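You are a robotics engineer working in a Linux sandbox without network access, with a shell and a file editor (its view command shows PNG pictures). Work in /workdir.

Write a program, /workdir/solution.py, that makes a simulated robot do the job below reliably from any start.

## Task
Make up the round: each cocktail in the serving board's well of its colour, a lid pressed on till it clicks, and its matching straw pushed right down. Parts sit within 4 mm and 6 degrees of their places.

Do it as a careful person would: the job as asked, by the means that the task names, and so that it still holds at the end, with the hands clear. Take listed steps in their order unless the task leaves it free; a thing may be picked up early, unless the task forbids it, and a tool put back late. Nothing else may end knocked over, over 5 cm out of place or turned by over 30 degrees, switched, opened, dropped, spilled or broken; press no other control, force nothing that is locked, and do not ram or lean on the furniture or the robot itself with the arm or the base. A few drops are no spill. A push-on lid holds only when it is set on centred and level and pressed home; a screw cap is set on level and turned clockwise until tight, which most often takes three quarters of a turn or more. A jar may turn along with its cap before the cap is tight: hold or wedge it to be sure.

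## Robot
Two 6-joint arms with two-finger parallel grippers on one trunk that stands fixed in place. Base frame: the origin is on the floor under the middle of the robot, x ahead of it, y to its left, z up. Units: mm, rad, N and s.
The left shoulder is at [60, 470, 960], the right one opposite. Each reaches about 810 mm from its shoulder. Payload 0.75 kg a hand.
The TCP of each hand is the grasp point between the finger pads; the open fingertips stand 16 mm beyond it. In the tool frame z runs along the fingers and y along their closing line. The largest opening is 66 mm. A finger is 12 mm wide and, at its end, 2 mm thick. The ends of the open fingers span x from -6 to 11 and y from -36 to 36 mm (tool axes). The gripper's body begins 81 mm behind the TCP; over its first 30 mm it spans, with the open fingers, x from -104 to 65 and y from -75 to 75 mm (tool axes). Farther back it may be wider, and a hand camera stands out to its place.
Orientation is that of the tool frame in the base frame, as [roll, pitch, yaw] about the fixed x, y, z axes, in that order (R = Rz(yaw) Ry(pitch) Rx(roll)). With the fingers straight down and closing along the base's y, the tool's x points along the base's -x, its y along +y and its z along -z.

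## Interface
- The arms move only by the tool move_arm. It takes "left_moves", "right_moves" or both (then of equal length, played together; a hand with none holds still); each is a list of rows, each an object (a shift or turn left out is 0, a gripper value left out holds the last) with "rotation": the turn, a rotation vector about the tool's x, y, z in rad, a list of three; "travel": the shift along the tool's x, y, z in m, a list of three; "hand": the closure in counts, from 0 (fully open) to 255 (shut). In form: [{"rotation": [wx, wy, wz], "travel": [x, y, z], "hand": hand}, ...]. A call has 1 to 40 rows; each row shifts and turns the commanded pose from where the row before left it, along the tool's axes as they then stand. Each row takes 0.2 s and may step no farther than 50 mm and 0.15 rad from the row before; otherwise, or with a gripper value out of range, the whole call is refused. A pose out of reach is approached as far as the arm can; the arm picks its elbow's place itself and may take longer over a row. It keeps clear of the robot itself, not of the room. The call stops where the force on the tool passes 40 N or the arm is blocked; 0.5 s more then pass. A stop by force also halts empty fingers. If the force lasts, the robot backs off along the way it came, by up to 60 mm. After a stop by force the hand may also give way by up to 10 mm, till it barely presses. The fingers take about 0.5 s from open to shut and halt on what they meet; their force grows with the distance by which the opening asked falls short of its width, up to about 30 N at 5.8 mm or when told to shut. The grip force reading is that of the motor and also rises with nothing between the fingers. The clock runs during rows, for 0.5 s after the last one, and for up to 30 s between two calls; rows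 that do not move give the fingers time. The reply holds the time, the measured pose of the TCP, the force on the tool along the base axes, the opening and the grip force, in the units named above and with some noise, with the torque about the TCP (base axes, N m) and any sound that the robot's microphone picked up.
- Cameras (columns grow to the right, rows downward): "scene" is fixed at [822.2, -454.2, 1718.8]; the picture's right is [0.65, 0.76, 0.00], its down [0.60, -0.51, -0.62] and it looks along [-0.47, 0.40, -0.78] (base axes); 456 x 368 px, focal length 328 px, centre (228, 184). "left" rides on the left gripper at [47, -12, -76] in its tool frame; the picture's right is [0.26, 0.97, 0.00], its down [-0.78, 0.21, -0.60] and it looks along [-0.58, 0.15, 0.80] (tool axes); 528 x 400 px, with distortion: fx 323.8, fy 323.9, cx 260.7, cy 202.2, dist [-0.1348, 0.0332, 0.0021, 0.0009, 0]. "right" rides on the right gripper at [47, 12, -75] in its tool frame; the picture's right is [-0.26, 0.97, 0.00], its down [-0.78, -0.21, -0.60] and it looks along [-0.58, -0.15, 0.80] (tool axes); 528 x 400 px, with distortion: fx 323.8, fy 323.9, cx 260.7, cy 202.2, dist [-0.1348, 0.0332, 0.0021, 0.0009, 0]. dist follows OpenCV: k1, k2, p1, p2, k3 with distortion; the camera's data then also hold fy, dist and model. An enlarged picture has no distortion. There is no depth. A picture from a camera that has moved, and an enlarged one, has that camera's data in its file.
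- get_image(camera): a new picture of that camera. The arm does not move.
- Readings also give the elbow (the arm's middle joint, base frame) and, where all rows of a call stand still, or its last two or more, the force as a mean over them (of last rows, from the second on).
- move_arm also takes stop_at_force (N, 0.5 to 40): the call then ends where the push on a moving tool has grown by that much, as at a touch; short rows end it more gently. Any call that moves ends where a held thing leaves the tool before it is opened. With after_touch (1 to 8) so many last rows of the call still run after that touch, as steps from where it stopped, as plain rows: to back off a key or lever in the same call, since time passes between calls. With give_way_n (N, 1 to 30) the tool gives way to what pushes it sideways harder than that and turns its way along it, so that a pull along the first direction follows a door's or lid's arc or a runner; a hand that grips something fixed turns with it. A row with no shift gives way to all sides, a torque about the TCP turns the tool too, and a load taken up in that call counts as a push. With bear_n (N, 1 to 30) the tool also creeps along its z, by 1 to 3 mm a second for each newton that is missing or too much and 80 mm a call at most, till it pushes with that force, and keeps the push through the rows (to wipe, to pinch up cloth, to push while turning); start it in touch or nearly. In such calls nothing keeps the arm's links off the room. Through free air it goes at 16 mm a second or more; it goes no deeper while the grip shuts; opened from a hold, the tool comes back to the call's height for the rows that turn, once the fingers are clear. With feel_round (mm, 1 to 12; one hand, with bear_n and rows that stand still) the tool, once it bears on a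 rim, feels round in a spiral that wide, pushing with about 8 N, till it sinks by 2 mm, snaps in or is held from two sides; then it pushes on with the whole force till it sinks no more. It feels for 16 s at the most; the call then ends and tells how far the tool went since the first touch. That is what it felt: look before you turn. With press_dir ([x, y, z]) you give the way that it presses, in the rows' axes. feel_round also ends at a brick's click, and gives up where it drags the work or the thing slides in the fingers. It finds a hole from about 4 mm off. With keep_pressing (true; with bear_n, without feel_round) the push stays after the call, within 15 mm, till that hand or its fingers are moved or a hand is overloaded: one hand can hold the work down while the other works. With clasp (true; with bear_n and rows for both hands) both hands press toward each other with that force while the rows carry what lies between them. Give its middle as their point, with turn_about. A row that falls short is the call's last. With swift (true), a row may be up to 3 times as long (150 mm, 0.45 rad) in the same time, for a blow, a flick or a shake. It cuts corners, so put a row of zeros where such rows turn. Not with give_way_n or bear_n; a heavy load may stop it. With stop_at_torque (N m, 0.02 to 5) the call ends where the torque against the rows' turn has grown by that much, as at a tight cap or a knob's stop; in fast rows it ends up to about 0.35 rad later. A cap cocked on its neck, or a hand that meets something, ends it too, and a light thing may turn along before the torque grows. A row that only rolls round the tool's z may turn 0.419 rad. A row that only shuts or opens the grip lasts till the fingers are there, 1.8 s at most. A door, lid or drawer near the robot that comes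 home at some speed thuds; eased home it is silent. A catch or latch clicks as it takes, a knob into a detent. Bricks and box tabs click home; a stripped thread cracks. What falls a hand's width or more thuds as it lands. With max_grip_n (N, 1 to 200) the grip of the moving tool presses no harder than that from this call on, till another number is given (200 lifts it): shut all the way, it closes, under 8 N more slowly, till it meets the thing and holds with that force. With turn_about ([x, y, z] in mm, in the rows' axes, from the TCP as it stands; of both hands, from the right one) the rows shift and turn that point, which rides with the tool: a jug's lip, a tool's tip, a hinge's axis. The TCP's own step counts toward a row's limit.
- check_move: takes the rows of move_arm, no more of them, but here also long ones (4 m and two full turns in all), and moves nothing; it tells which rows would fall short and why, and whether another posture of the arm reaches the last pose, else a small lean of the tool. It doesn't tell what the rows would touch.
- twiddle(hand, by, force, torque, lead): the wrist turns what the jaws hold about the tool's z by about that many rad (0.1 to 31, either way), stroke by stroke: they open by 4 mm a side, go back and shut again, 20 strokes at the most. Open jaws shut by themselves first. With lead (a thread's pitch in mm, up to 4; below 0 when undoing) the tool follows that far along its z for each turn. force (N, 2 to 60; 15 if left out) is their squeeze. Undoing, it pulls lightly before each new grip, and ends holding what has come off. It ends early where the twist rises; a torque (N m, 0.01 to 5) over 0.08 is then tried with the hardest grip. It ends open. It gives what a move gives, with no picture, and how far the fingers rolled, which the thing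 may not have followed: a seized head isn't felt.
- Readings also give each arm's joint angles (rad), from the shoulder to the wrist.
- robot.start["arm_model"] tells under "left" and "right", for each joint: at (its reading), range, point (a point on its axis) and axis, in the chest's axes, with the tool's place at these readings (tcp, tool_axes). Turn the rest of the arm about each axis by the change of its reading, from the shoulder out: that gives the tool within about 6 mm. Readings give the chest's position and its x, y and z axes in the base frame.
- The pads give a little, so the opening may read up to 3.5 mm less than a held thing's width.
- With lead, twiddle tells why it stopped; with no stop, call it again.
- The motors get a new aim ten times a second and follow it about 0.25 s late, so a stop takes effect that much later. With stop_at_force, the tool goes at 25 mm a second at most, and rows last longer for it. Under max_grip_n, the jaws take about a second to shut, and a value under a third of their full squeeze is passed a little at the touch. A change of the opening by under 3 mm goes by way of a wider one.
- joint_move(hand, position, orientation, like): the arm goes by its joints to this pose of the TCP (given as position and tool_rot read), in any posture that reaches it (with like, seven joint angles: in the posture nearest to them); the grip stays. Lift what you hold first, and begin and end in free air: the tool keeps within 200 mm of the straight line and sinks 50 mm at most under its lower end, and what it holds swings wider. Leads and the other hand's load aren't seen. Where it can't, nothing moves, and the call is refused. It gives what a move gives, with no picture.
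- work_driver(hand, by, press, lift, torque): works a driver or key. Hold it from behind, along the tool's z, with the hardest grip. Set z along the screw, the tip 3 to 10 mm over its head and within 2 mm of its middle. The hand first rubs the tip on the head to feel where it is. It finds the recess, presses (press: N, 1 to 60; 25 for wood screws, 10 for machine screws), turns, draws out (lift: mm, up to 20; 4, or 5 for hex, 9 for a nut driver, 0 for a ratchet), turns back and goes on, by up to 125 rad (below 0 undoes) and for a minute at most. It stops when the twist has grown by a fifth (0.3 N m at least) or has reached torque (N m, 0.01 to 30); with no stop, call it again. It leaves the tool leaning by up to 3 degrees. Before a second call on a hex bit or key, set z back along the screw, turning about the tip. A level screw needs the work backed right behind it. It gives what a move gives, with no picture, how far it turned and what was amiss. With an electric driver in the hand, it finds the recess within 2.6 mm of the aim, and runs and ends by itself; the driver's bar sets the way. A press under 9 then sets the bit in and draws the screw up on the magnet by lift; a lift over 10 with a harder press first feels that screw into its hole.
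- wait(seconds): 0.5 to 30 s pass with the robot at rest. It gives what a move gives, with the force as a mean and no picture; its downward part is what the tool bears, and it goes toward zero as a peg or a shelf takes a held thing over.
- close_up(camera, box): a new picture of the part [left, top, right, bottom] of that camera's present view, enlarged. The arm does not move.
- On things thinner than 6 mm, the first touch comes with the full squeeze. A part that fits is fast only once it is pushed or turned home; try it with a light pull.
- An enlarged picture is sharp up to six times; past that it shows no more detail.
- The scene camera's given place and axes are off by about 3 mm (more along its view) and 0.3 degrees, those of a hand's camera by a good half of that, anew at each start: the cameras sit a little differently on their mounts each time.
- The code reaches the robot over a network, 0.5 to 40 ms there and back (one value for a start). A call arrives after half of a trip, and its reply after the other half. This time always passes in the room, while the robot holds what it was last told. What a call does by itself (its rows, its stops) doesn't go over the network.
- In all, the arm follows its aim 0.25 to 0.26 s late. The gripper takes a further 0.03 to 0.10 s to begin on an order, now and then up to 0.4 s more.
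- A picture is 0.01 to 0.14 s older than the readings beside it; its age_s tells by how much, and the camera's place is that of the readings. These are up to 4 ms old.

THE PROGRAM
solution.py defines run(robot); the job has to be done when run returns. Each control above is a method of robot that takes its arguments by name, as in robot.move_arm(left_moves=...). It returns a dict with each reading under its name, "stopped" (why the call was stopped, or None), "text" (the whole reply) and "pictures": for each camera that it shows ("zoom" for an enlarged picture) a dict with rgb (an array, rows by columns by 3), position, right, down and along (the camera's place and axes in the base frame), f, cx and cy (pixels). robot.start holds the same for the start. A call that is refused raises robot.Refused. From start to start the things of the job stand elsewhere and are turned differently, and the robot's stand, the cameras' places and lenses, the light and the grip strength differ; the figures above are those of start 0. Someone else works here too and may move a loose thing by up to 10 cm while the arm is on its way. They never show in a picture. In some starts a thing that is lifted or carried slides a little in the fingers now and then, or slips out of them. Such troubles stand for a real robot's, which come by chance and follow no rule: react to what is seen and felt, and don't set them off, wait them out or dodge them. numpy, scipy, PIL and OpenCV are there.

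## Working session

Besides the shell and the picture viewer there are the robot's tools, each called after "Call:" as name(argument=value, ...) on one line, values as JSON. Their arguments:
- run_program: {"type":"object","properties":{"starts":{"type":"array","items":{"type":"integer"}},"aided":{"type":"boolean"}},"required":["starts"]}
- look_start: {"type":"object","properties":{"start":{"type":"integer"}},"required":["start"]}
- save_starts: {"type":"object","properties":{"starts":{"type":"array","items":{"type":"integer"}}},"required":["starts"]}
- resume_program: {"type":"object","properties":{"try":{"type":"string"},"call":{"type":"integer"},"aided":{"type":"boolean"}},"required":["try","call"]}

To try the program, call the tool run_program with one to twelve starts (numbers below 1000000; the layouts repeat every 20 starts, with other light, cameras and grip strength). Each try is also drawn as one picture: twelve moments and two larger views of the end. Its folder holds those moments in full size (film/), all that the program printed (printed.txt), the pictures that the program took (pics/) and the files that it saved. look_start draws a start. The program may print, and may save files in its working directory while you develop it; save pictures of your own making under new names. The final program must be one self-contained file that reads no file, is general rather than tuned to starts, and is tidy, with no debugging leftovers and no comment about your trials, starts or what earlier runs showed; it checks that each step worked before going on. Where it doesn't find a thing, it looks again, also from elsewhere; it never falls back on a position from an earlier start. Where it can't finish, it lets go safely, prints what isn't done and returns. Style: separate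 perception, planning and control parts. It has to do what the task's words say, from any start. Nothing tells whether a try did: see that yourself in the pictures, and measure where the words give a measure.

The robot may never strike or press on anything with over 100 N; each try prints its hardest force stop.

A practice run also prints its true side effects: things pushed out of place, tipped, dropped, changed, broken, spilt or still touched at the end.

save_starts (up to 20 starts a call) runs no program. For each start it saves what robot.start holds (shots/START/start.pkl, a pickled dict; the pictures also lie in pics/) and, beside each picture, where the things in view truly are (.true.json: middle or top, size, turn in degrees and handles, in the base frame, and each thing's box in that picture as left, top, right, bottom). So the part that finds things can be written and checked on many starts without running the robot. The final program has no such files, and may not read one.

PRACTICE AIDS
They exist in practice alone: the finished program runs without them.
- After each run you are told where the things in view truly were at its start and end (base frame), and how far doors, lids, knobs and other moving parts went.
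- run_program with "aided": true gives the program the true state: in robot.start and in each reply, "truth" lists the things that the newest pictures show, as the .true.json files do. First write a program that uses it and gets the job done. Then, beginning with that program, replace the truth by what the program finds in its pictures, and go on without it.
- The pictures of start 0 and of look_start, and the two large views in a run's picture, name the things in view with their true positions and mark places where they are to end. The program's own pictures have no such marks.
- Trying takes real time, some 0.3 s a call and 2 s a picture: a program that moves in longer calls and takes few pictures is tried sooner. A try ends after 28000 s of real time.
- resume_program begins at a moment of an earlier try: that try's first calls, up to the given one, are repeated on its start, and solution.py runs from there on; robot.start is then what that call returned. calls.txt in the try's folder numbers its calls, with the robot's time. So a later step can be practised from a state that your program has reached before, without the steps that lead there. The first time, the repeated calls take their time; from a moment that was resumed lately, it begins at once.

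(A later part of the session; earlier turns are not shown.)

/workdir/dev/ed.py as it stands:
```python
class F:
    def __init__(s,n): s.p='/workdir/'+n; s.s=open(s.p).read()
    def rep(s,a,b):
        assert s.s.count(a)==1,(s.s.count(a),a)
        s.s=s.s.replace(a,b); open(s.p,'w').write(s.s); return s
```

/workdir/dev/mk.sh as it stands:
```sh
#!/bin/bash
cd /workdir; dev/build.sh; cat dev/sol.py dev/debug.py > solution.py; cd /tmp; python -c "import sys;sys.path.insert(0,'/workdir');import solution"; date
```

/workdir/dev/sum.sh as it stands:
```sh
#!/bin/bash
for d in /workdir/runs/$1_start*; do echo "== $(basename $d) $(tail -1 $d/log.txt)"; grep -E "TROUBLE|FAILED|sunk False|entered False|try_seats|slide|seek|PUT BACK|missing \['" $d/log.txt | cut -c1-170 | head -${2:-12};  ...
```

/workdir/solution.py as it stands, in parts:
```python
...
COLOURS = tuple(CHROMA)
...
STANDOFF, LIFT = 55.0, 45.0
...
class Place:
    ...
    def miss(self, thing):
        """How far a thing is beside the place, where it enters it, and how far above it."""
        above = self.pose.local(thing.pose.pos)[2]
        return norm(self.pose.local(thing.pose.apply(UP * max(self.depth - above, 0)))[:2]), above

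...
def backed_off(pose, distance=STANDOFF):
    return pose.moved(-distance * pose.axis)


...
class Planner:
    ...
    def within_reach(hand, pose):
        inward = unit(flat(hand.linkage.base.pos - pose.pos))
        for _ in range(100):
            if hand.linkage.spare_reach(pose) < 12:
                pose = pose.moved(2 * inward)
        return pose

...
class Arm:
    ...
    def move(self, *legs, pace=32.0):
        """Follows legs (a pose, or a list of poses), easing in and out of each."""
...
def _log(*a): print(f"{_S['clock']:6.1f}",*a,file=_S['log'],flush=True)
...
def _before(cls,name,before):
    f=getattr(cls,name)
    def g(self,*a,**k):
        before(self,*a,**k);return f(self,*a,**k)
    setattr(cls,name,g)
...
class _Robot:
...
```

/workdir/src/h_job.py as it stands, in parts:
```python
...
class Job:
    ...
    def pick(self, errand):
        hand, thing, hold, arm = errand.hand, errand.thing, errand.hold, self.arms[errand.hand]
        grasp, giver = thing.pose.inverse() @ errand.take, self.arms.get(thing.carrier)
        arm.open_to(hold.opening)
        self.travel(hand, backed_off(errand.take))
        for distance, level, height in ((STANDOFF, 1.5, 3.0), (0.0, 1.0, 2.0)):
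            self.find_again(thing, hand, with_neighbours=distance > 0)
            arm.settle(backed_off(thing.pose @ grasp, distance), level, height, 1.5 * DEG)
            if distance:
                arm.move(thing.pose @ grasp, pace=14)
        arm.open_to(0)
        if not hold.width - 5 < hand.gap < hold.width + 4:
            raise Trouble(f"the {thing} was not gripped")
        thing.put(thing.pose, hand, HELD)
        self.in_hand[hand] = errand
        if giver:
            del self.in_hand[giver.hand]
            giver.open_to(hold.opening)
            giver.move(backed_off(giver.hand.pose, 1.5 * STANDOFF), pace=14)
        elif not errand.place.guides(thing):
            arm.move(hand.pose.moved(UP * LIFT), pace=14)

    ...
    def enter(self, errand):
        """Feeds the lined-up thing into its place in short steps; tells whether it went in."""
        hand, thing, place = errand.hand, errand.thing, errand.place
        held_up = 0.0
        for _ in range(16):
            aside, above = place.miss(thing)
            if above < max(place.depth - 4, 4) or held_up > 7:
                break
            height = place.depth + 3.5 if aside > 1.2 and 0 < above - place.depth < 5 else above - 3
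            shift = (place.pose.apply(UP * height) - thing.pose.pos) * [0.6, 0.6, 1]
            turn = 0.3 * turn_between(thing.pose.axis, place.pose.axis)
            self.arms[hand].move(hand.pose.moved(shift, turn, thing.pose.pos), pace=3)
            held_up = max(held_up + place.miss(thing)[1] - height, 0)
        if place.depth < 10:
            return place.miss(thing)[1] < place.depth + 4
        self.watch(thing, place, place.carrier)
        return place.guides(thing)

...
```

Call:
run_program(starts=[20,18,21,22,23,25,26,28,29,30,31,32], aided=true)

```text
start 20: the program ran to its end; ended at 723 s after 551 calls; force stops 0; side effects: none; picture: runs/020_start20/film.png
truly, at the start (base frame, mm): serving board middle [468.0, 7.0, 864.0], turned -87.0 degrees; teal cocktail middle [503.0, -254.0, 889.0], turned 7.0 degrees; teal straw middle [468.0, 488.0, 926.0], turned -53.0 degrees; yellow cocktail middle [379.0, -346.0, 889.0], turned -48.0 degrees; yellow straw middle [413.0, 447.0, 926.0], turned -53.0 degrees; red cocktail middle [514.0, -364.0, 889.0], turned -159.0 degrees; red straw middle [495.0, 508.0, 926.0], turned -53.0 degrees; purple cocktail middle [396.0, -241.0, 889.0], turned 33.0 degrees; purple straw middle [440.0, 467.0, 926.0], turned -53.0 degrees; cup lid middle [372.0, 238.0, 862.0], turned -78.0 degrees; cup lid middle [388.0, 361.0, 862.0], turned -96.0 degrees; cup lid middle [525.0, 235.0, 862.0], turned 84.0 degrees; cup lid middle [529.0, 330.0, 862.0], turned 104.0 degrees; plastic cup middle [615.0, -10.0, 887.0], turned 30.0 degrees; straw stand middle [454.0, 478.0, 870.0], turned 37.0 degrees; plastic cup middle [670.0, 70.0, 887.0], turned -10.0 degrees
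truly, at the end (base frame, mm): serving board middle [468.0, 7.0, 864.0], turned -87.0 degrees; teal cocktail middle [471.0, 137.0, 895.0], turned 44.0 degrees; teal straw middle [471.0, 137.0, 930.0], turned -94.0 degrees; yellow cocktail middle [475.0, 50.0, 895.0], turned 11.0 degrees; yellow straw middle [475.0, 51.0, 930.0], turned -94.0 degrees; red cocktail middle [480.0, -36.0, 895.0], turned -125.0 degrees; red straw middle [480.0, -35.0, 930.0], turned 158.0 degrees; purple cocktail middle [486.0, -121.0, 895.0], turned 39.0 degrees; purple straw middle [485.0, -121.0, 930.0], turned -163.0 degrees; cup lid middle [475.0, 50.0, 940.0], turned -86.0 degrees; cup lid middle [471.0, 137.0, 940.0], turned -116.0 degrees; cup lid middle [480.0, -36.0, 940.0], turned 81.0 degrees; cup lid middle [486.0, -121.0, 940.0], turned 47.0 degrees; straw stand middle [453.0, 479.0, 870.0], turned 37.0 degrees; tall glass middle [480.0, 670.0, 925.0], turned -90.0 degrees; coaster middle [630.0, -420.0, 853.0], turned -90.0 degrees

start 18: the program ran to its end; ended at 580 s after 448 calls; force stops 0; side effects: none; picture: runs/020_start18/film.png
truly, at the start (base frame, mm): serving board middle [336.0, 6.0, 864.0], turned -97.0 degrees; teal cocktail middle [468.0, -152.0, 889.0], turned 161.0 degrees; teal straw middle [328.0, 468.0, 926.0], turned -61.0 degrees; yellow cocktail middle [266.0, -425.0, 889.0], turned 13.0 degrees; yellow straw middle [269.0, 436.0, 926.0], turned -61.0 degrees; red cocktail middle [395.0, -337.0, 889.0], turned -47.0 degrees; red straw middle [358.0, 485.0, 926.0], turned -61.0 degrees; purple cocktail middle [284.0, -241.0, 889.0], turned 19.0 degrees; purple straw middle [298.0, 452.0, 926.0], turned -61.0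 degrees; cup lid middle [300.0, 246.0, 862.0], turned -105.0 degrees; cup lid middle [296.0, 354.0, 862.0], turned -86.0 degrees; cup lid middle [404.0, 241.0, 862.0], turned -87.0 degrees; cup lid middle [397.0, 342.0, 862.0], turned -85.0 degrees; plastic cup middle [515.0, -10.0, 887.0], turned 30.0 degrees; plastic cup middle [570.0, 70.0, 887.0], turned -10.0 degrees; plastic cup middle [580.0, -150.0, 887.0], turned -90.0 degrees
truly, at the end (base frame, mm): serving board middle [336.0, 6.0, 864.0], turned -97.0 degrees; teal cocktail middle [362.0, 133.0, 895.0], turned 168.0 degrees; teal straw middle [362.0, 133.0, 930.0], turned -109.0 degrees; yellow cocktail middle [352.0, 47.0, 895.0], turned 73.0 degrees; yellow straw middle [351.0, 46.0, 930.0], turned -106.0 degrees; red cocktail middle [342.0, -38.0, 895.0], turned -12.0 degrees; red straw middle [342.0, -38.0, 930.0], turned -155.0 degrees; purple cocktail middle [332.0, -124.0, 895.0], turned 26.0 degrees; purple straw middle [332.0, -125.0, 930.0], turned 135.0 degrees; cup lid middle [352.0, 47.0, 940.0], turned -117.0 degrees; cup lid middle [362.0, 133.0, 940.0], turned -106.0 degrees; cup lid middle [332.0, -124.0, 940.0], turned -88.0 degrees; cup lid middle [342.0, -38.0, 940.0], turned -124.0 degrees; straw stand middle [312.0, 462.0, 870.0], turned 29.0 degrees; tall glass middle [380.0, 670.0, 925.0], turned -90.0 degrees; shaker lid middle [580.0, 550.0, 1004.0], turned -90.0 degrees

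start 21: the program ran to its end; ended at 721 s after 544 calls; force stops 0; side effects: none; picture: runs/020_start21/film.png
truly, at the start (base frame, mm): serving board middle [479.0, -105.0, 864.0], turned -91.0 degrees; teal cocktail middle [495.0, -325.0, 889.0], turned -92.0 degrees; teal straw middle [430.0, 373.0, 926.0], turned -76.0 degrees; yellow cocktail middle [422.0, -457.0, 889.0], turned -69.0 degrees; yellow straw middle [364.0, 357.0, 926.0], turned -76.0 degrees; red cocktail middle [521.0, -448.0, 889.0], turned 75.0 degrees; red straw middle [463.0, 381.0, 926.0], turned -76.0 degrees; purple cocktail middle [393.0, -340.0, 889.0], turned 122.0 degrees; purple straw middle [397.0, 365.0, 926.0], turned -76.0 degrees; cup lid middle [429.0, 128.0, 862.0], turned -87.0 degrees; cup lid middle [366.0, 275.0, 862.0], turned -88.0 degrees; cup lid middle [538.0, 141.0, 862.0], turned -161.0 degrees; cup lid middle [513.0, 262.0, 862.0], turned -62.0 degrees; straw stand middle [414.0, 369.0, 870.0], turned 14.0 degrees; jigger middle [640.0, 120.0, 894.0], turned -90.0 degrees; plastic cup middle [615.0, -110.0, 887.0], turned 30.0 degrees
truly, at the end (base frame, mm): serving board middle [478.0, -105.0, 864.0], turned -91.0 degrees; teal cocktail middle [490.0, 24.0, 895.0], turned -92.0 degrees; teal straw middle [491.0, 25.0, 930.0], turned -118.0 degrees; yellow cocktail middle [489.0, -64.0, 895.0], turned -28.0 degrees; yellow straw middle [490.0, -64.0, 930.0], turned -117.0 degrees; red cocktail middle [487.0, -149.0, 895.0], turned 110.0 degrees; red straw middle [487.0, -149.0, 930.0], turned 160.0 degrees; purple cocktail middle [486.0, -235.0, 895.0], turned 138.0 degrees; purple straw middle [486.0, -235.0, 930.0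], turned -163.0 degrees; cup lid middle [487.0, -149.0, 940.0], turned -79.0 degrees; cup lid middle [490.0, 24.0, 940.0], turned -131.0 degrees; cup lid middle [489.0, -64.0, 940.0], turned -159.0 degrees; cup lid middle [486.0, -235.0, 940.0], turned -120.0 degrees; straw stand middle [413.0, 371.0, 870.0], turned 14.0 degrees; tall glass middle [480.0, 570.0, 925.0], turned -90.0 degrees; tumbler middle [420.0, 710.0, 896.0], turned -90.0 degrees
Trouble: the purple cup is not where it was
Trouble: the left arm was stopped: out of reach

start 22: the program ran to its end; ended at 636 s after 482 calls; force stops 0; side effects: none; picture: runs/020_start22/film.png
truly, at the start (base frame, mm): serving board middle [382.0, 56.0, 864.0], turned -89.0 degrees; teal cocktail middle [409.0, -196.0, 889.0], turned -120.0 degrees; teal straw middle [354.0, 523.0, 926.0], turned -74.0 degrees; yellow cocktail middle [317.0, -272.0, 889.0], turned 101.0 degrees; yellow straw middle [289.0, 504.0, 926.0], turned -74.0 degrees; red cocktail middle [385.0, -413.0, 889.0], turned 114.0 degrees; red straw middle [387.0, 532.0, 926.0], turned -74.0 degrees; purple cocktail middle [277.0, -173.0, 889.0], turned 33.0 degrees; purple straw middle [322.0, 514.0, 926.0], turned -74.0 degrees; cup lid middle [284.0, 291.0, 862.0], turned 66.0 degrees; cup lid middle [277.0, 414.0, 862.0], turned -94.0 degrees; cup lid middle [419.0, 281.0, 862.0], turned -90.0 degrees; cup lid middle [422.0, 420.0, 862.0], turned 98.0 degrees; plastic cup middle [515.0, 40.0, 887.0], turned 30.0 degrees; straw stand middle [338.0, 518.0, 870.0], turned 16.0 degrees; jigger middle [540.0, 270.0, 894.0], turned -90.0 degrees
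truly, at the end (base frame, mm): serving board middle [382.0, 56.0, 864.0], turned -89.0 degrees; teal cocktail middle [390.0, 186.0, 895.0], turned -72.0 degrees; teal straw middle [389.0, 185.0, 930.0], turned -121.0 degrees; yellow cocktail middle [392.0, 99.0, 895.0], turned 98.0 degrees; yellow straw middle [392.0, 99.0, 930.0], turned -127.0 degrees; red cocktail middle [393.0, 15.0, 895.0], turned 171.0 degrees; red straw middle [393.0, 15.0, 930.0], turned -133.0 degrees; purple cocktail middle [394.0, -73.0, 895.0], turned 29.0 degrees; purple straw middle [394.0, -74.0, 930.0], turned -149.0 degrees; cup lid middle [393.0, 15.0, 940.0], turned 53.0 degrees; cup lid middle [394.0, -73.0, 940.0], turned -158.0 degrees; cup lid middle [390.0, 186.0, 940.0], turned -104.0 degrees; cup lid middle [392.0, 99.0, 940.0], turned 58.0 degrees; straw stand middle [336.0, 518.0, 870.0], turned 16.0 degrees; tall glass middle [380.0, 720.0, 925.0], turned -90.0 degrees; sponge middle [540.0, 430.0, 866.0]

start 23: the program ran to its end; ended at 670 s after 517 calls; force stops 0; side effects: none; picture: runs/020_start23/film.png
truly, at the start (base frame, mm): serving board middle [440.0, 14.0, 864.0], turned -90.0 degrees; teal cocktail middle [453.0, -219.0, 889.0], turned 39.0 degrees; teal straw middle [429.0, 475.0, 926.0], turned -94.0 degrees; yellow cocktail middle [363.0, -324.0, 889.0], turned -12.0 degrees; yellow straw middle [361.0, 480.0, 926.0], turned -94.0 degrees; red cocktail middle [451.0, -427.0, 889.0], turned -106.0 degrees; red straw middle [463.0, 472.0, 926.0], turned -94.0 degrees; purple cocktail middle [332.0, -219.0, 889.0], turned 127.0 degrees; purple straw middle [395.0, 477.0, 926.0], turned -94.0 degrees; cup lid middle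 [316.0, 216.0, 862.0], turned -1.0 degrees; cup lid middle [346.0, 360.0, 862.0], turned 170.0 degrees; cup lid middle [471.0, 253.0, 862.0], turned 103.0 degrees; cup lid middle [465.0, 362.0, 862.0], turned -98.0 degrees; straw stand middle [412.0, 476.0, 870.0], turned -4.0 degrees; jigger middle [590.0, 220.0, 894.0], turned -90.0 degrees; sponge middle [590.0, 380.0, 866.0]
truly, at the end (base frame, mm): serving board middle [440.0, 14.0, 864.0], turned -90.0 degrees; teal cocktail middle [451.0, 144.0, 895.0], turned 83.0 degrees; teal straw middle [451.0, 145.0, 930.0], turned -141.0 degrees; yellow cocktail middle [450.0, 57.0, 895.0], turned -13.0 degrees; yellow straw middle [451.0, 57.0, 930.0], turned -148.0 degrees; red cocktail middle [450.0, -28.0, 895.0], turned -61.0 degrees; red straw middle [450.0, -28.0, 930.0], turned 159.0 degrees; purple cocktail middle [450.0, -116.0, 895.0], turned 126.0 degrees; purple straw middle [450.0, -115.0, 930.0], turned 156.0 degrees; cup lid middle [451.0, 144.0, 940.0], turned 3.0 degrees; cup lid middle [450.0, -116.0, 940.0], turned 159.0 degrees; cup lid middle [450.0, -28.0, 940.0], turned 100.0 degrees; cup lid middle [450.0, 57.0, 940.0], turned -130.0 degrees; straw stand middle [410.0, 477.0, 870.0], turned -5.0 degrees; tall glass middle [430.0, 670.0, 925.0], turned -90.0 degrees; shaker lid middle [630.0, 550.0, 1004.0], turned -90.0 degrees

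start 25: the program ran to its end; ended at 689 s after 531 calls; force stops 0; side effects: none; picture: runs/020_start25/film.png
truly, at the start (base frame, mm): serving board middle [477.0, -46.0, 864.0], turned -90.0 degrees; teal cocktail middle [524.0, -276.0, 889.0], turned -93.0 degrees; teal straw middle [473.0, 435.0, 926.0], turned -86.0 degrees; yellow cocktail middle [430.0, -497.0, 889.0], turned 59.0 degrees; yellow straw middle [405.0, 431.0, 926.0], turned -86.0 degrees; red cocktail middle [519.0, -372.0, 889.0], turned -14.0 degrees; red straw middle [507.0, 438.0, 926.0], turned -86.0 degrees; purple cocktail middle [380.0, -305.0, 889.0], turned 33.0 degrees; purple straw middle [439.0, 433.0, 926.0], turned -86.0 degrees; cup lid middle [395.0, 200.0, 862.0], turned -106.0 degrees; cup lid middle [395.0, 339.0, 862.0], turned -73.0 degrees; cup lid middle [520.0, 183.0, 862.0], turned -74.0 degrees; cup lid middle [510.0, 311.0, 862.0], turned -27.0 degrees; plastic cup middle [615.0, -60.0, 887.0], turned 30.0 degrees; straw stand middle [456.0, 434.0, 870.0], turned 4.0 degrees; jigger middle [640.0, 170.0, 894.0], turned -90.0 degrees
truly, at the end (base frame, mm): serving board middle [477.0, -46.0, 864.0], turned -90.0 degrees; teal cocktail middle [488.0, 82.0, 895.0], turned -14.0 degrees; teal straw middle [487.0, 83.0, 930.0], turned -133.0 degrees; yellow cocktail middle [487.0, -3.0, 895.0], turned 112.0 degrees; yellow straw middle [487.0, -3.0, 930.0], turned -140.0 degrees; red cocktail middle [487.0, -90.0, 895.0], turned 17.0 degrees; red straw middle [487.0, -89.0, 930.0], turned 169.0 degrees; purple cocktail middle [488.0, -175.0, 895.0], turned 54.0 degrees; purple straw middle [488.0, -175.0, 930.0], turned 150.0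 degrees; cup lid middle [487.0, -3.0, 940.0], turned -85.0 degrees; cup lid middle [488.0, 82.0, 940.0], turned -102.0 degrees; cup lid middle [488.0, -175.0, 940.0], turned -122.0 degrees; cup lid middle [487.0, -90.0, 940.0], turned -78.0 degrees; straw stand middle [456.0, 435.0, 870.0], turned 3.0 degrees; tall glass middle [480.0, 620.0, 925.0], turned -90.0 degrees; tumbler middle [420.0, 760.0, 896.0], turned -90.0 degrees

start 26: the program ran to its end; ended at 662 s after 506 calls; force stops 0; side effects: none; picture: runs/020_start26/film.png
truly, at the start (base frame, mm): serving board middle [379.0, -36.0, 864.0], turned -91.0 degrees; teal cocktail middle [372.0, -264.0, 889.0], turned -15.0 degrees; teal straw middle [343.0, 426.0, 926.0], turned -104.0 degrees; yellow cocktail middle [269.0, -324.0, 889.0], turned -106.0 degrees; yellow straw middle [277.0, 442.0, 926.0], turned -104.0 degrees; red cocktail middle [356.0, -424.0, 889.0], turned -47.0 degrees; red straw middle [376.0, 418.0, 926.0], turned -104.0 degrees; purple cocktail middle [267.0, -231.0, 889.0], turned -6.0 degrees; purple straw middle [310.0, 434.0, 926.0], turned -104.0 degrees; cup lid middle [296.0, 203.0, 862.0], turned -82.0 degrees; cup lid middle [296.0, 330.0, 862.0], turned 25.0 degrees; cup lid middle [435.0, 204.0, 862.0], turned 13.0 degrees; cup lid middle [400.0, 301.0, 862.0], turned -96.0 degrees; plastic cup middle [515.0, -60.0, 887.0], turned 30.0 degrees; jigger middle [540.0, 170.0, 894.0], turned -90.0 degrees; straw stand middle [327.0, 430.0, 870.0], turned -14.0 degrees
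truly, at the end (base frame, mm): serving board middle [379.0, -36.0, 864.0], turned -91.0 degrees; teal cocktail middle [391.0, 94.0, 895.0], turned -28.0 degrees; teal straw middle [390.0, 94.0, 930.0], turned -147.0 degrees; yellow cocktail middle [391.0, 6.0, 895.0], turned -85.0 degrees; yellow straw middle [391.0, 7.0, 930.0], turned -155.0 degrees; red cocktail middle [390.0, -79.0, 895.0], turned 3.0 degrees; red straw middle [390.0, -80.0, 930.0], turned 139.0 degrees; purple cocktail middle [389.0, -166.0, 895.0], turned -12.0 degrees; purple straw middle [388.0, -166.0, 930.0], turned 142.0 degrees; cup lid middle [391.0, 6.0, 940.0], turned -88.0 degrees; cup lid middle [390.0, 94.0, 940.0], turned 7.0 degrees; cup lid middle [390.0, -79.0, 940.0], turned 19.0 degrees; cup lid middle [389.0, -166.0, 940.0], turned -153.0 degrees; straw stand middle [325.0, 430.0, 870.0], turned -13.0 degrees; tall glass middle [380.0, 620.0, 925.0], turned -90.0 degrees; shaker lid middle [580.0, 500.0, 1004.0], turned -90.0 degrees

start 28: the program ran to its end; ended at 678 s after 496 calls; force stops 0; side effects: none; picture: runs/020_start28/film.png
truly, at the start (base frame, mm): serving board middle [391.0, -58.0, 864.0], turned -88.0 degrees; teal cocktail middle [412.0, -279.0, 889.0], turned -90.0 degrees; teal straw middle [320.0, 421.0, 926.0], turned -81.0 degrees; yellow cocktail middle [276.0, -326.0, 889.0], turned 39.0 degrees; yellow straw middle [253.0, 411.0, 926.0], turned -81.0 degrees; red cocktail middle [389.0, -413.0, 889.0], turned 13.0 degrees; red straw middle [353.0, 426.0, 926.0], turned -81.0 degrees; purple cocktail middle [280.0, -146.0, 889.0], turned -17.0 degrees; purple straw middle [286.0, 416.0, 926.0], turned -81.0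 degrees; cup lid middle [281.0, 200.0, 862.0], turned -87.0 degrees; cup lid middle [286.0, 334.0, 862.0], turned -95.0 degrees; cup lid middle [380.0, 181.0, 862.0], turned -116.0 degrees; cup lid middle [374.0, 301.0, 862.0], turned 90.0 degrees; jigger middle [540.0, 170.0, 894.0], turned -90.0 degrees; straw stand middle [303.0, 418.0, 870.0], turned 9.0 degrees; sponge middle [540.0, 330.0, 866.0]
truly, at the end (base frame, mm): serving board middle [391.0, -58.0, 864.0], turned -88.0 degrees; teal cocktail middle [397.0, 71.0, 895.0], turned -79.0 degrees; teal straw middle [397.0, 70.0, 930.0], turned -122.0 degrees; yellow cocktail middle [400.0, -13.0, 895.0], turned 59.0 degrees; yellow straw middle [400.0, -13.0, 930.0], turned -120.0 degrees; red cocktail middle [403.0, -101.0, 895.0], turned 64.0 degrees; red straw middle [404.0, -101.0, 930.0], turned 150.0 degrees; purple cocktail middle [405.0, -187.0, 895.0], turned -34.0 degrees; purple straw middle [405.0, -188.0, 930.0], turned 152.0 degrees; cup lid middle [405.0, -187.0, 940.0], turned -90.0 degrees; cup lid middle [397.0, 71.0, 940.0], turned -163.0 degrees; cup lid middle [400.0, -13.0, 940.0], turned -129.0 degrees; cup lid middle [403.0, -101.0, 940.0], turned 30.0 degrees; straw stand middle [301.0, 420.0, 870.0], turned 8.0 degrees; tall glass middle [380.0, 620.0, 925.0], turned -90.0 degrees; shaker lid middle [580.0, 500.0, 1004.0], turned -90.0 degrees
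Trouble: the red cup is not where it was

start 29: the program ran to its end; ended at 620 s after 491 calls; force stops 0; side effects: none; picture: runs/020_start29/film.png
truly, at the start (base frame, mm): serving board middle [441.0, 26.0, 864.0], turned -90.0 degrees; teal cocktail middle [463.0, -244.0, 889.0], turned -12.0 degrees; teal straw middle [430.0, 440.0, 926.0], turned -77.0 degrees; yellow cocktail middle [368.0, -389.0, 889.0], turned -8.0 degrees; yellow straw middle [363.0, 425.0, 926.0], turned -77.0 degrees; red cocktail middle [462.0, -390.0, 889.0], turned -58.0 degrees; red straw middle [463.0, 448.0, 926.0], turned -77.0 degrees; purple cocktail middle [360.0, -283.0, 889.0], turned -103.0 degrees; purple straw middle [397.0, 433.0, 926.0], turned -77.0 degrees; cup lid middle [313.0, 24.0, 862.0], turned -100.0 degrees; cup lid middle [357.0, 346.0, 862.0], turned -90.0 degrees; cup lid middle [332.0, 210.0, 862.0], turned -75.0 degrees; cup lid middle [468.0, 344.0, 862.0], turned -94.0 degrees; plastic cup middle [565.0, -10.0, 887.0], turned 30.0 degrees; straw stand middle [413.0, 437.0, 870.0], turned 13.0 degrees; jigger middle [590.0, 220.0, 894.0], turned -90.0 degrees
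truly, at the end (base frame, mm): serving board middle [441.0, 26.0, 864.0], turned -90.0 degrees; teal cocktail middle [451.0, 155.0, 895.0], turned 35.0 degrees; teal straw middle [450.0, 156.0, 930.0], turned -114.0 degrees; yellow cocktail middle [452.0, 68.0, 895.0], turned 51.0 degrees; yellow straw middle [453.0, 68.0, 930.0], turned -116.0 degrees; red cocktail middle [451.0, -18.0, 895.0], turned -10.0 degrees; red straw middle [450.0, -18.0, 930.0], turned -149.0 degrees; purple cocktail middle [450.0, -104.0, 895.0], turned -91.0 degrees; purple straw middle [450.0, -104.0, 930.0], turned 143.0 degrees; cup lid middle [451.0, -18.0, 940.0], turned -114.0 degrees; cup lid middle [451.0, 155.0, 940.0], turned -136.0 degrees; cup lid middle [450.0, -104.0, 940.0], turned -116.0 degrees; cup lid middle [452.0, 68.0, 940.0], turned -122.0 degrees; straw stand middle [412.0, 437.0, 870.0], turned 13.0 degrees; tall glass middle [430.0, 670.0, 925.0], turned -90.0 degrees; shaker lid middle [630.0, 550.0, 1004.0], turned -90.0 degrees

start 30: the program ran to its end; ended at 664 s after 514 calls; force stops 0; side effects: none; picture: runs/020_start30/film.png
truly, at the start (base frame, mm): serving board middle [436.0, -44.0, 864.0], turned -90.0 degrees; teal cocktail middle [446.0, -298.0, 889.0], turned -77.0 degrees; teal straw middle [486.0, 411.0, 926.0], turned -92.0 degrees; yellow cocktail middle [318.0, -325.0, 889.0], turned -71.0 degrees; yellow straw middle [418.0, 414.0, 926.0], turned -92.0 degrees; red cocktail middle [444.0, -395.0, 889.0], turned -60.0 degrees; red straw middle [520.0, 409.0, 926.0], turned -92.0 degrees; purple cocktail middle [329.0, -194.0, 889.0], turned 167.0 degrees; purple straw middle [452.0, 412.0, 926.0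], turned -92.0 degrees; cup lid middle [341.0, 219.0, 862.0], turned 79.0 degrees; cup lid middle [334.0, 328.0, 862.0], turned 97.0 degrees; cup lid middle [458.0, 197.0, 862.0], turned 120.0 degrees; cup lid middle [467.0, 302.0, 862.0], turned -94.0 degrees; plastic cup middle [565.0, -60.0, 887.0], turned 30.0 degrees; straw stand middle [469.0, 412.0, 870.0], turned -2.0 degrees; plastic cup middle [620.0, 20.0, 887.0], turned -10.0 degrees
truly, at the end (base frame, mm): serving board middle [436.0, -44.0, 864.0], turned -90.0 degrees; teal cocktail middle [447.0, 86.0, 895.0], turned 5.0 degrees; teal straw middle [446.0, 86.0, 930.0], turned -140.0 degrees; yellow cocktail middle [448.0, -1.0, 895.0], turned -51.0 degrees; yellow straw middle [448.0, -1.0, 930.0], turned -145.0 degrees; red cocktail middle [447.0, -88.0, 895.0], turned -17.0 degrees; red straw middle [447.0, -88.0, 930.0], turned 168.0 degrees; purple cocktail middle [446.0, -173.0, 895.0], turned 159.0 degrees; purple straw middle [446.0, -173.0, 930.0], turned 149.0 degrees; cup lid middle [447.0, -88.0, 940.0], turned 37.0 degrees; cup lid middle [447.0, 86.0, 940.0], turned 81.0 degrees; cup lid middle [448.0, -1.0, 940.0], turned 104.0 degrees; cup lid middle [446.0, -173.0, 940.0], turned -152.0 degrees; straw stand middle [467.0, 413.0, 870.0], turned -3.0 degrees; tall glass middle [430.0, 620.0, 925.0], turned -90.0 degrees; shaker lid middle [630.0, 500.0, 1004.0], turned -90.0 degrees

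start 31: the program ran to its end; ended at 651 s after 506 calls; force stops 0; side effects: none; picture: runs/020_start31/film.png
truly, at the start (base frame, mm): serving board middle [383.0, -51.0, 864.0], turned -88.0 degrees; teal cocktail middle [415.0, -281.0, 889.0], turned 96.0 degrees; teal straw middle [362.0, 419.0, 926.0], turned -103.0 degrees; yellow cocktail middle [319.0, -463.0, 889.0], turned 12.0 degrees; yellow straw middle [296.0, 435.0, 926.0], turned -103.0 degrees; red cocktail middle [414.0, -452.0, 889.0], turned 16.0 degrees; red straw middle [395.0, 411.0, 926.0], turned -103.0 degrees; purple cocktail middle [296.0, -332.0, 889.0], turned -71.0 degrees; purple straw middle [329.0, 427.0, 926.0], turned -103.0 degrees; cup lid middle [277.0, 72.0, 862.0], turned 179.0 degrees; cup lid middle [297.0, 257.0, 862.0], turned 110.0 degrees; cup lid middle [456.0, 203.0, 862.0], turned -2.0 degrees; cup lid middle [429.0, 323.0, 862.0], turned -81.0 degrees; plastic cup middle [515.0, -60.0, 887.0], turned 30.0 degrees; straw stand middle [346.0, 423.0, 870.0], turned -13.0 degrees; jigger middle [540.0, 170.0, 894.0], turned -90.0 degrees
truly, at the end (base frame, mm): serving board middle [382.0, -51.0, 864.0], turned -88.0 degrees; teal cocktail middle [389.0, 78.0, 895.0], turned 96.0 degrees; teal straw middle [389.0, 79.0, 930.0], turned -149.0 degrees; yellow cocktail middle [391.0, -8.0, 895.0], turned 62.0 degrees; yellow straw middle [392.0, -8.0, 930.0], turned -162.0 degrees; red cocktail middle [394.0, -93.0, 895.0], turned 61.0 degrees; red straw middle [394.0, -93.0, 930.0], turned -175.0 degrees; purple cocktail middle [397.0, -180.0, 895.0], turned -61.0 degrees; purple straw middle [396.0, -180.0, 930.0], turned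 -178.0 degrees; cup lid middle [391.0, -8.0, 940.0], turned 163.0 degrees; cup lid middle [394.0, -93.0, 940.0], turned 62.0 degrees; cup lid middle [397.0, -180.0, 940.0], turned -55.0 degrees; cup lid middle [389.0, 78.0, 940.0], turned -110.0 degrees; straw stand middle [345.0, 422.0, 870.0], turned -14.0 degrees; tall glass middle [380.0, 620.0, 925.0], turned -90.0 degrees; shaker lid middle [580.0, 500.0, 1004.0], turned -90.0 degrees

start 32: the program ran to its end; ended at 645 s after 510 calls; force stops 0; side effects: none; picture: runs/020_start32/film.png
truly, at the start (base frame, mm): serving board middle [473.0, 1.0, 864.0], turned -87.0 degrees; teal cocktail middle [523.0, -242.0, 889.0], turned -73.0 degrees; teal straw middle [497.0, 467.0, 926.0], turned -103.0 degrees; yellow cocktail middle [429.0, -463.0, 889.0], turned 162.0 degrees; yellow straw middle [431.0, 482.0, 926.0], turned -103.0 degrees; red cocktail middle [523.0, -356.0, 889.0], turned -1.0 degrees; red straw middle [531.0, 459.0, 926.0], turned -103.0 degrees; purple cocktail middle [397.0, -229.0, 889.0], turned 13.0 degrees; purple straw middle [464.0, 475.0, 926.0], turned -103.0 degrees; cup lid middle [376.0, 227.0, 862.0], turned -93.0 degrees; cup lid middle [382.0, 329.0, 862.0], turned -41.0 degrees; cup lid middle [543.0, 242.0, 862.0], turned 24.0 degrees; cup lid middle [513.0, 355.0, 862.0], turned -90.0 degrees; plastic cup middle [615.0, -10.0, 887.0], turned 30.0 degrees; straw stand middle [481.0, 471.0, 870.0], turned -13.0 degrees; jigger middle [640.0, 220.0, 894.0], turned -90.0 degrees
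truly, at the end (base frame, mm): serving board middle [473.0, 1.0, 864.0], turned -87.0 degrees; teal cocktail middle [477.0, 132.0, 895.0], turned -23.0 degrees; teal straw middle [476.0, 132.0, 930.0], turned -143.0 degrees; yellow cocktail middle [481.0, 45.0, 895.0], turned -119.0 degrees; yellow straw middle [480.0, 45.0, 930.0], turned -151.0 degrees; red cocktail middle [485.0, -40.0, 895.0], turned 31.0 degrees; red straw middle [485.0, -40.0, 930.0], turned 75.0 degrees; purple cocktail middle [489.0, -127.0, 895.0], turned 16.0 degrees; purple straw middle [489.0, -126.0, 930.0], turned 145.0 degrees; cup lid middle [489.0, -127.0, 940.0], turned -129.0 degrees; cup lid middle [477.0, 132.0, 940.0], turned -55.0 degrees; cup lid middle [485.0, -40.0, 940.0], turned 18.0 degrees; cup lid middle [481.0, 45.0, 940.0], turned -122.0 degrees; straw stand middle [481.0, 471.0, 870.0], turned -13.0 degrees; tall glass middle [480.0, 670.0, 925.0], turned -90.0 degrees; coaster middle [630.0, -420.0, 853.0], turned -90.0 degrees
```

```bash
cd /workdir; dev/sum.sh 020 10 | cut -c1-150; grep -B8 -A6 "out of reach" runs/020_start21/log.txt | cut -c1-200 | head -40
```

```text
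== 020_start18  580.1 END real 885 cpu 106 pics 171
 296.4   try_seats 26 lid 0.73 -> 0.73 [0. 0. 0.] [0. 0. 0.]
 330.8   try_seats 26 lid 0.71 -> 0.71 [0. 0. 0.] [0. 0. 0.]
== 020_start20  722.7 END real 1056 cpu 121 pics 198
== 020_start21  721.1 END real 1037 cpu 133 pics 196
 164.5  look f22 FAILED purple cup [ 386.7 -337.8  889. ] ln0.0 T[-31.7  48.8   0. ]/0 m0.00/118
 164.5 TROUBLE the purple cup is not where it was
 176.5   seek purple cup [ 349.3 -286.2  889. ] ln0.0 T[ 5.7 -2.8 -0. ]/0 on None 
 491.7 TROUBLE the left arm was stopped: out of reach
 707.3   slide 5.0
== 020_start22  635.8 END real 933 cpu 104 pics 182
  63.0   try_seats 26 teal cup 0.72 -> 0.72 [0. 0. 0.] [0. 0. 0.]
== 020_start23  670.3 END real 1005 cpu 115 pics 188
 353.7   try_seats 26 lid 0.74 -> 0.74 [0. 0. 0.] [0. 0. 0.]
 358.6   try_seats 26 lid 0.74 -> 0.74 [0. 0. 0.] [0. 0. 0.]
 411.2   entered False [-0.1  0.3 10.7]
== 020_start25  689.1 END real 1020 cpu 124 pics 198
== 020_start26  662.1 END real 971 cpu 115 pics 188
  13.3  survey f0 missing ['lid'] 0.97 0.97 0.96 0.90 0.97 0.94 0.91 0.90 0.90 0.99 0.83 0.76 0.92
  13.3  survey f3 missing ['lid'] 0.98 0.97 0.94 0.92 0.96 0.95 0.89 0.87 0.89 0.97 0.87 0.80 0.93
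  37.7   seek lid [304.7 332.6 862.1] ln0.0 T[-8.7 -2.6 -0.1]/0 on None 
 389.8   try_seats 26 lid 0.72 -> 0.72 [0. 0. 0.] [0. 0. 0.]
== 020_start28  678.3 END real 997 cpu 126 pics 181
 129.2  look f16 FAILED red cup [ 391.9 -414.8  889. ] ln0.0 T[-52.9  22.8   0. ]/0 m0.10/120
 129.2 TROUBLE the red cup is not where it was
 143.8   seek red cup [ 341.6 -393.   889. ] ln0.0 T[-2.6  1.   0. ]/0 on None 
== 020_start29  620.2 END real 911 cpu 108 pics 182
 605.9   slide 3.0
== 020_start30  663.6 END real 968 cpu 122 pics 187
 235.5   try_seats 26 lid 0.74 -> 0.74 [0. 0. 0.] [0. 0. 0.]
== 020_start31  651.0 END real 968 cpu 115 pics 187
== 020_start32  644.9 END real 955 cpu 104 pics 188
 443.8   placed [-0.6  0.7  0.5] holds True
 452.1 PICK left red straw cost 16.7 tilt 35 az 18 h 128.0 to None [ 428.6   18.3 1015.1] False
 458.0  look f56 ok red straw [463.5 386.  925.7] ln0.6 T[-0.5 -5.   0.3]/0 m1.00/35
 462.9  look f57 ok red straw [464.7 386.4 925.4] ln0.9 T[-1.7 -5.4  0.6]/0 m0.98/49
 473.3  look f58 ok red straw [ 435.1   17.  1099.5] ln1.0 T[ 3.9 -3.  -2.5]/1 m1.00/63,1.00/32,1.00/67
 473.3 PICK right red straw cost 6.5 tilt 65 az 72 h 60.0 to lid [ 483.1 -147.1  860.2] True
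 481.6  look f59 ok red straw [ 436.9   20.3 1098.9] ln2.9 T[ 2.1 -6.3 -1.9]/1 m1.00/56
 485.5  look f60 ok red straw [ 436.2   18.1 1098.7] ln1.4 T[ 2.8 -5.1 -2.7]/1 m0.87/55
 491.7    TEXT ['left hand out of reach, approached as far as the arm can: row 7 (row 7: the arm is stretched; short by 11.0 mm and 0.0 rad)']
 491.7 TROUBLE the left arm was stopped: out of reach
 494.0    press 0.0 [-45.2 162.7 169.3] [ 6.2  5.1 -0.1]
 494.0 REGROUP ['red straw']
 501.3  survey f61 missing [] 0.81 0.73 0.75 0.24 0.25 0.40 0.89 0.85 0.92 0.87 0.99 0.48 0.80 0.75
 501.3  look f62 ok
 516.1  look f63 ok red straw [ 476.2 -138.6 1058.1] ln0.8 T[ 3.8 -2.4 -1.1]/0 m0.90/67,0.85/48,1.00/20 lid [ 482.9 -147.1  940.6] ln0.3 T[ 4.1 -1.9 -0.6]/0 m0.89/133,0.95/131,0.00/0
 518.4  look f64 ok red straw [ 482.1 -148.7 1034.4] ln0.3 T[ 3.9 -1.3 -1.4]/1 m0.84/69,0.80/51,1.00/19 lid [ 482.9 -147.1  940.5] ln0.2 T[ 4.1 -1.9 -0.5]/0 m0.89/127,0.92/131,0.00/0
```

```bash
cd /workdir; grep -B12 -A22 "entered False" runs/020_start23/log.txt | cut -c1-170; python - <<'E'
import re,glob,numpy as np,collections
# number of creep steps and lateral miss when passing the mouth
D={'cup':22,'lid':5.7,'straw':92.6};R=collections.defaultdict(list);N=collections.defaultdict(list)
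for f in glob.glob('/workdir/runs/020_*/log.txt'):
    kind=None;on=False
    for l in open(f):
        m=re.search(r'PICK \w+ (?:\w+ )?(cup|lid|straw) .* to (\w+)',l)
        if m: kind=m.group(1) if m.group(2)!='None' else None
        if 'enter from' in l: on=True;S=[]
        elif 'entered' in l:
            on=False
            if kind:
                S=np.array(S);i=np.argmax(S[:,2]<D[kind]);R[kind].append(max(np.hypot(*S[i,:2]),np.hypot(*S[i-1,:2])));N[kind].append(len(S))
        elif on and 'moved' in l: S.append([float(x) for x in re.search(r'\[(.*?)\]',l).group(1).split()])
for k in R: print(k,len(R[k]),np.round(np.percentile(R[k],[50,90,100]),1),np.percentile(N[k],[50,90,100]))
E
```

```text
 400.8    moved [-1.2  1.   8.4] [-4.3  3.5 -0.3]
 401.7    moved [ 0.2 -0.4 10.1] [-6.9  6.1 -1.9]
 402.7    moved [ 1.5 -1.5  8.8] [ 0.4 -0.4  2.5]
 403.6    moved [-0.7  0.5  7.7] [ 5.5 -4.8 -1.2]
 404.6    moved [ 1.3 -0.7  6.2] [ 0.9 -1.3  3.6]
 405.5    moved [-1.1  0.4  8. ] [ 0.9  0.  -3.7]
 406.5    moved [ 0.6 -1.3  6.7] [ 1.4 -0.4  2.8]
 407.4    moved [-1.2  0.1  6.6] [ 0.4 -0.8 -3.8]
 408.4    moved [-0.2  0.6 10. ] [ 0.7 -0.5 -3.2]
 409.3    moved [ 1.4 -0.8  8.2] [ 1.6 -0.8  3.4]
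 410.3    moved [-1.2  1.3  7.1] [ 5.4 -3.9 -1.7]
 411.2    moved [-0.1  0.3 10.7] [-1.2  0.2 -4.5]
 411.2   entered False [-0.1  0.3 10.7]
 413.6  look f52 ok lid [447.2 140.7 977. ] ln0.6 T[ 5.8  3.3 -1. ]/1 m0.78/100,0.82/91,0.67/101 teal cup [446.4 141.2 895.1] ln0.1 T[ 5.6  2.8 -0.1]/0 m0.80/66,0.60/15,0
 417.3  look f53 ok lid [447.  140.4 956.7] ln0.7 T[ 5.   3.6 -0.7]/0 m0.85/100,0.79/91,0.71/101 teal cup [446.5 141.3 894.9] ln0.3 T[5.5 2.7 0.1]/0 m0.79/43,1.00/10,0.90
 417.3   enter from [ 0.5 -0.8 16.4] gap 17.1 pinch 18.4
 419.5    moved [-1.2 -0.8 12.2] [ 1.  -1.4  1.4]
 420.4    moved [-1.   0.5  8.5] [-1.6  0.5  1.5]
 421.4    moved [-0.   0.2  5.3] [-0.7  0.6  2.8]
 422.3    moved [ 0.5 -0.4  3. ] [ 0.6 -0.3  2.4]
 422.3   entered True [ 0.5 -0.4  3. ]
 423.4    press 2.0 [ 0.4 -0.6  1.6] [ 0.4 -0.7  4. ]
 424.6    TEXT ['heard: snap']
 424.6    press 4.0 [ 0.1 -0.3  0.7] [ 1.9 -2.1  6. ]
 425.9    press 0.0 [-0.4  0.2  0.7] [-0.9  0.5  2. ]
 425.9   sunk True [-0.4  0.2  0.7] snap
 428.8  look f54 ok lid [446.3 141.3 941. ] ln0.2 T[ 5.7  2.7 -1. ]/0 m0.86/136,0.89/131,0.88/130
 428.8   placed [-0.2 -0.2  0.6] holds True
 437.5 PICK left red straw cost 12.6 tilt 30 az 0 h 128.0 to None [ 386.    71.3 1015.1] False
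 443.3  look f55 ok red straw [459.2 471.  926. ] ln0.6 T[3.8 1.  0. ]/0 m1.00/36
 445.3  look f56 ok red straw [459.7 470.7 925.8] ln1.0 T[3.3 1.3 0.2]/0 m0.93/54
 457.2  look f57 ok red straw [ 390.6   71.  1099. ] ln0.9 T[ 5.4  3.  -2. ]/1 m1.00/66,1.00/36,0.73/67
 457.2 PICK right red straw cost 6.6 tilt 65 az 78 h 60.0 to lid [445.1 -31.8 860.1] True
 464.9  look f58 ok red straw [ 391.7   74.5 1099.7] ln2.7 T[ 4.3 -1.5 -1.7]/1 m1.00/61
 467.9  look f59 ok red straw [ 391.3   72.1 1099.9] ln1.1 T[ 4.7  0.9 -1.9]/1 m0.93/54
cup 48 [0.9 1.8 2.9] [ 6.   9.6 16. ]
lid 49 [0.9 1.4 1.8] [ 5.   7.2 16. ]
straw 48 [0.9 1.4 2.1] [ 6.   7.3 14. ]
```

```bash
cd /workdir; python - <<'E'
import re,glob,numpy as np,collections
for f in sorted(glob.glob('/workdir/runs/0[12][067]_*/log.txt')):
    if '/010_' in f: continue
    o=[];first=False
    for l in open(f):
        m=re.search(r'PICK \w+ (?:\w+ )?(cup|lid|straw) .* h (\S+) to',l)
        if m: kind=m.group(1);h=float(m.group(2));n=0
        m=re.search(r'look f\d+ ok .*? ln(\S+) T\[.*?\]/(\d+) m.*,.*, ?.* (board|cup|lid) \[',l)
        if m:
            n+=1
            if n==1 and int(m.group(2))>=3:o.append(f'{kind}:tilt{m.group(2)}')
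        m=re.search(r'from .* pinch (\S+)',l)
        if m and abs(float(m.group(1))-h)>3.5:o.append(f'{kind}:{float(m.group(1))-h:+.0f}')
    if o:print(f.split('/')[-2],*o)
E
```

```text
016_start3 cup:-8
016_start9 cup:-5
017_start21 straw:tilt5
017_start24 lid:+7
020_start29 cup:-4 cup:tilt3
020_start32 straw:tilt4
```

```bash
cd /workdir; grep -B7 -A12 "pinch 2[67]" runs/017_start24/log.txt | cut -c1-190 | head -24; grep -B5 "pinch 4[0-9]" runs/020_start29/log.txt runs/016_start3/log.txt -h | cut -c1-190
```

```text
 331.2  look f38 ok lid [ 455.  -173.3  940.6] ln0.3 T[ 6.  -4.7 -0.6]/0 m0.93/136,0.91/136,0.95/133
 331.2   placed [ 0.1 -0.3  0.6] holds True
 344.0 PICK left lid cost 4.9 tilt 45 az 3 h 20.0 to red cup [465.1 -88.6 928.4] True
 350.3  look f39 ok lid [382.7 302.6 862.1] ln0.0 T[ 6.3 -5.6 -0.1]/0 m0.94/130
 354.2  look f40 ok lid [382.7 302.4 862.1] ln0.0 T[ 6.3 -5.4 -0.1]/0 m0.89/122
 364.6  look f41 ok lid [475.  -88.5 970.1] ln1.0 T[ 5.  -4.5 -1.1]/1 m0.81/99,0.71/112,0.83/101 red cup [465.3 -88.5 894.9] ln0.4 T[ 5.7 -4.5  0.1]/0 m0.85/40,0.67/3,0.92/74
 368.7  look f42 ok lid [464.6 -88.1 955.4] ln0.4 T[ 5.4 -4.9 -0.4]/1 m0.82/98,0.81/112,0.88/101 red cup [465.3 -88.4 894.7] ln0.4 T[ 5.7 -4.6  0.3]/0 m0.79/39,1.00/3,0.83/41
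 368.7   sink from [-1.1  0.4 15.2] gap 16.6 pinch 27.0
 370.5    moved [-0.   0.3 11.2] [-7.5 12.  -1.9]
 372.1    TEXT ['heard: snap']
 372.1    moved [ 0.8 -0.8  1.2] [ 2.8 -4.2  4.2]
 373.2    press 2.0 [ 1.1 -0.9  1. ] [-1.9  3.8  4.1]
 374.3    press 4.0 [ 1.1 -1.   0.9] [ 3.7 -4.7  9.1]
 375.6    press 0.0 [ 1.1 -0.9  1. ] [0.6 0.7 3.6]
 375.6   sunk True [ 1.1 -0.9  1. ] snap
 378.5  look f43 ok lid [465.9 -89.1 940.9] ln0.2 T[ 5.1 -4.9 -0.9]/0 m0.89/136,0.66/118,0.90/136
 378.5   placed [ 0.4 -0.3  0.7] holds True
 378.5 PICK left lid cost 2.7 tilt 30 az -28 h 20.0 to yellow cup [475.9  -3.  928.6] True
 385.1  look f44 ok lid [554.1 203.7 862.1] ln0.0 T[ 4.9 -4.7 -0.1]/0 m0.86/133
 388.0  look f45 ok lid [554.1 203.7 862.1] ln0.0 T[ 4.9 -4.7 -0.1]/0 m0.85/118
  40.4 PICK right teal cup cost 4.1 tilt 20 az 30 h 52.0 to None [342.5 -62.6 850. ] False
  44.8  look f4 ok teal cup [ 460.4 -242.8  889. ] ln0.0 T[ 2.6 -1.2 -0. ]/0 m0.92/128
  47.8  look f5 ok teal cup [ 460.7 -242.8  889. ] ln0.0 T[ 2.3 -1.2 -0. ]/0 m0.93/128
  55.5  look f6 ok teal cup [345.3 -61.3 992.5] ln3.0 T[ 1.7 -1.7  0.5]/3 m1.00/63,0.79/76,0.96/97
  60.2  look f7 ok teal cup [342.2 -62.4 898.1] ln0.8 T[ 1.8 -1.6  0.9]/1 m0.89/63,0.81/78,0.85/98
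  60.2   enter from [0.  0.7 9.1] gap 51.2 pinch 48.2
--
  72.3 PICK left teal cup cost 0.0 tilt 25 az -62 h 52.0 to board [450.3 156.4 855.8] True
  75.5  look f9 ok teal cup [342. -64. 889.] ln0.0 T[ 2. -2.  0.]/0 m0.92/123
  79.3  look f10 ok teal cup [341.9 -63.9 889. ] ln0.0 T[ 2.1 -2.1  0. ]/0 m0.87/127
  89.5  look f11 ok teal cup [452.7 152.4 993.6] ln2.7 T[ 1.3 -1.4  0.4]/3 m1.00/91,0.95/96,0.86/58 board [438.9  27.3 863.8] ln0.0 T[ 2.1 -1.3  0.2]/0 m1.00/155,1.00/98,1.00/162
  94.2  look f12 ok teal cup [450.3 157.7 926.4] ln0.7 T[ 1.7 -1.7  0.6]/1 m0.94/90,0.91/97,0.94/53 board [438.9  27.1 863.8] ln0.0 T[ 2.1 -1.1  0.2]/0 m1.00/104,0.98/51,1.00/123
  94.2   enter from [-0.2  1.8 31.6] gap 51.2 pinch 49.6
--
  43.6 PICK right teal cup cost 4.0 tilt 50 az 91 h 52.0 to board [446.2 131.7 856.2] True
  47.8  look f4 ok teal cup [ 448.3 -231.8  889. ] ln0.0 T[ 4.7 12.8 -0. ]/0 m0.83/118
  51.1  look f5 ok teal cup [ 448.2 -231.8  889. ] ln0.0 T[ 4.8 12.8 -0. ]/0 m0.71/113 [board 0.32/101]
  61.5  look f6 ok teal cup [ 437.5  129.3 1004.4] ln1.7 T[ 4.5 11.7 -0.4]/2 m0.96/93,0.82/80,0.74/84 board [435.1   3.  864.2] ln0.0 T[ 4.9 11.  -0.2]/0 m0.99/169,0.99/115,0.00/0
  66.2  look f7 ok teal cup [444.7 131.4 927.4] ln0.7 T[ 5.3 11.6 -1.4]/1 m0.92/93,0.94/71,0.65/84 board [435.1   3.1 864.2] ln0.0 T[ 4.9 10.9 -0.2]/0 m0.95/113,0.95/96,0.86/7
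  66.2   sink from [-1.6 -0.7 32.2] gap 49.6 pinch 43.7
```

```bash
cd /workdir/dev; python - <<'E'
from ed import F
j=F('src/h_job.py')
j.rep('''        for _ in range(16):
            aside, above = place.miss(thing)
            if above < max(place.depth - 4, 4) or held_up > 7:
                break
            height = place.depth + 3.5 if aside > 1.2 and 0 < above - place.depth < 5 else above - 3
''','''        for leeway in np.linspace(0.8, 2.4, 18):
            aside, above = place.miss(thing)
            if above < max(place.depth - 4, 4) or held_up > 7:
                break
            height = place.depth + 3.5 if aside > leeway and 0 < above - place.depth < 5 else above - 3
''')
j.rep("giver.move(backed_off(giver.hand.pose, 1.5 * STANDOFF), pace=14)","giver.move(self.planner.within_reach(giver.hand, backed_off(giver.hand.pose, 1.5 * STANDOFF)), pace=14)")
E
cat > fault.py <<'E'

# ---- fault injection (development only)
_F={'todo':None,'armed':None}
FAULT_KINDS=__KINDS__; FAULT_COLOURS=__COLOURS__
_w0=Job.wanted
def _wanted(j):
    for step in _w0(j):
        yield [(t,p) for t,p in step if (t[0].colour if t and t[0].colour else p.carrier.colour) in _F['colours']]
Job.wanted=_wanted
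_u0=Job.undone
Job.undone=lambda j:[l for l in _u0(j) if l.split()[1] in _F['colours']]
def _arm(j,e):
    k=type(e.thing).__name__
    if k in _F['todo'] and e.place is e.goal or k in _F['todo'] and _F['rng'].random()<.5:
        _F['todo'].remove(k);_F['armed']=(e,_F['rng'].random() if _F['rng'].random()<.6 else 0.0)
_before(Job,'carry',_arm)
_ga=_Robot.__getattr__
def _getattr(s,name):
    g=_ga(s,name)
    if _F['todo'] is None:
        _F['rng']=np.random.default_rng(int(abs(s.start['left_position'][0])*10+abs(s.start['right_position'][1])*100)+__SEED__)
        _F['todo']=list(FAULT_KINDS);_F['colours']=[str(c) for c in _F['rng'].permutation(COLOURS)[:FAULT_COLOURS]]
    if name!='move_arm' or not _F['armed']: return g
    def h(**k):
        (e,share),(key,rows),_F['armed']=_F['armed'],*k.items(),None
        n=int(share*len(rows));still=lambda c:dict(travel=[0,0,0],rotation=[0,0,0],hand=c)
        if n:g(**{key:rows[:n]})
        gap=e.hold.width+10
        r=g(**{key:[still(round(255*max(1-gap/66,0)))]*3+[still(255)]*4})
        _log('FAULT dropped',e.thing,'share %.2f'%share,'at',r[e.hand.side+'_position'],'gap',r[e.hand.side+'_finger_gap'])
        return dict(r,stopped='the held thing left the tool')
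    return h
_Robot.__getattr__=_getattr
E
cat > mkf.sh <<'E'
#!/bin/bash
# mkf.sh "['Cup','Lid','Straw']" ncolours seed
/workdir/dev/mk.sh; sed "s/__KINDS__/$1/; s/__COLOURS__/$2/; s/__SEED__/${3:-0}/" /workdir/dev/fault.py >> /workdir/solution.py
E
chmod +x mkf.sh; sed -i 's/TROUBLE|/TROUBLE|FAULT|/' sum.sh; ./mkf.sh "['Cup','Lid','Straw']" 2 0
```

```text
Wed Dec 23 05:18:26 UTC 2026
```

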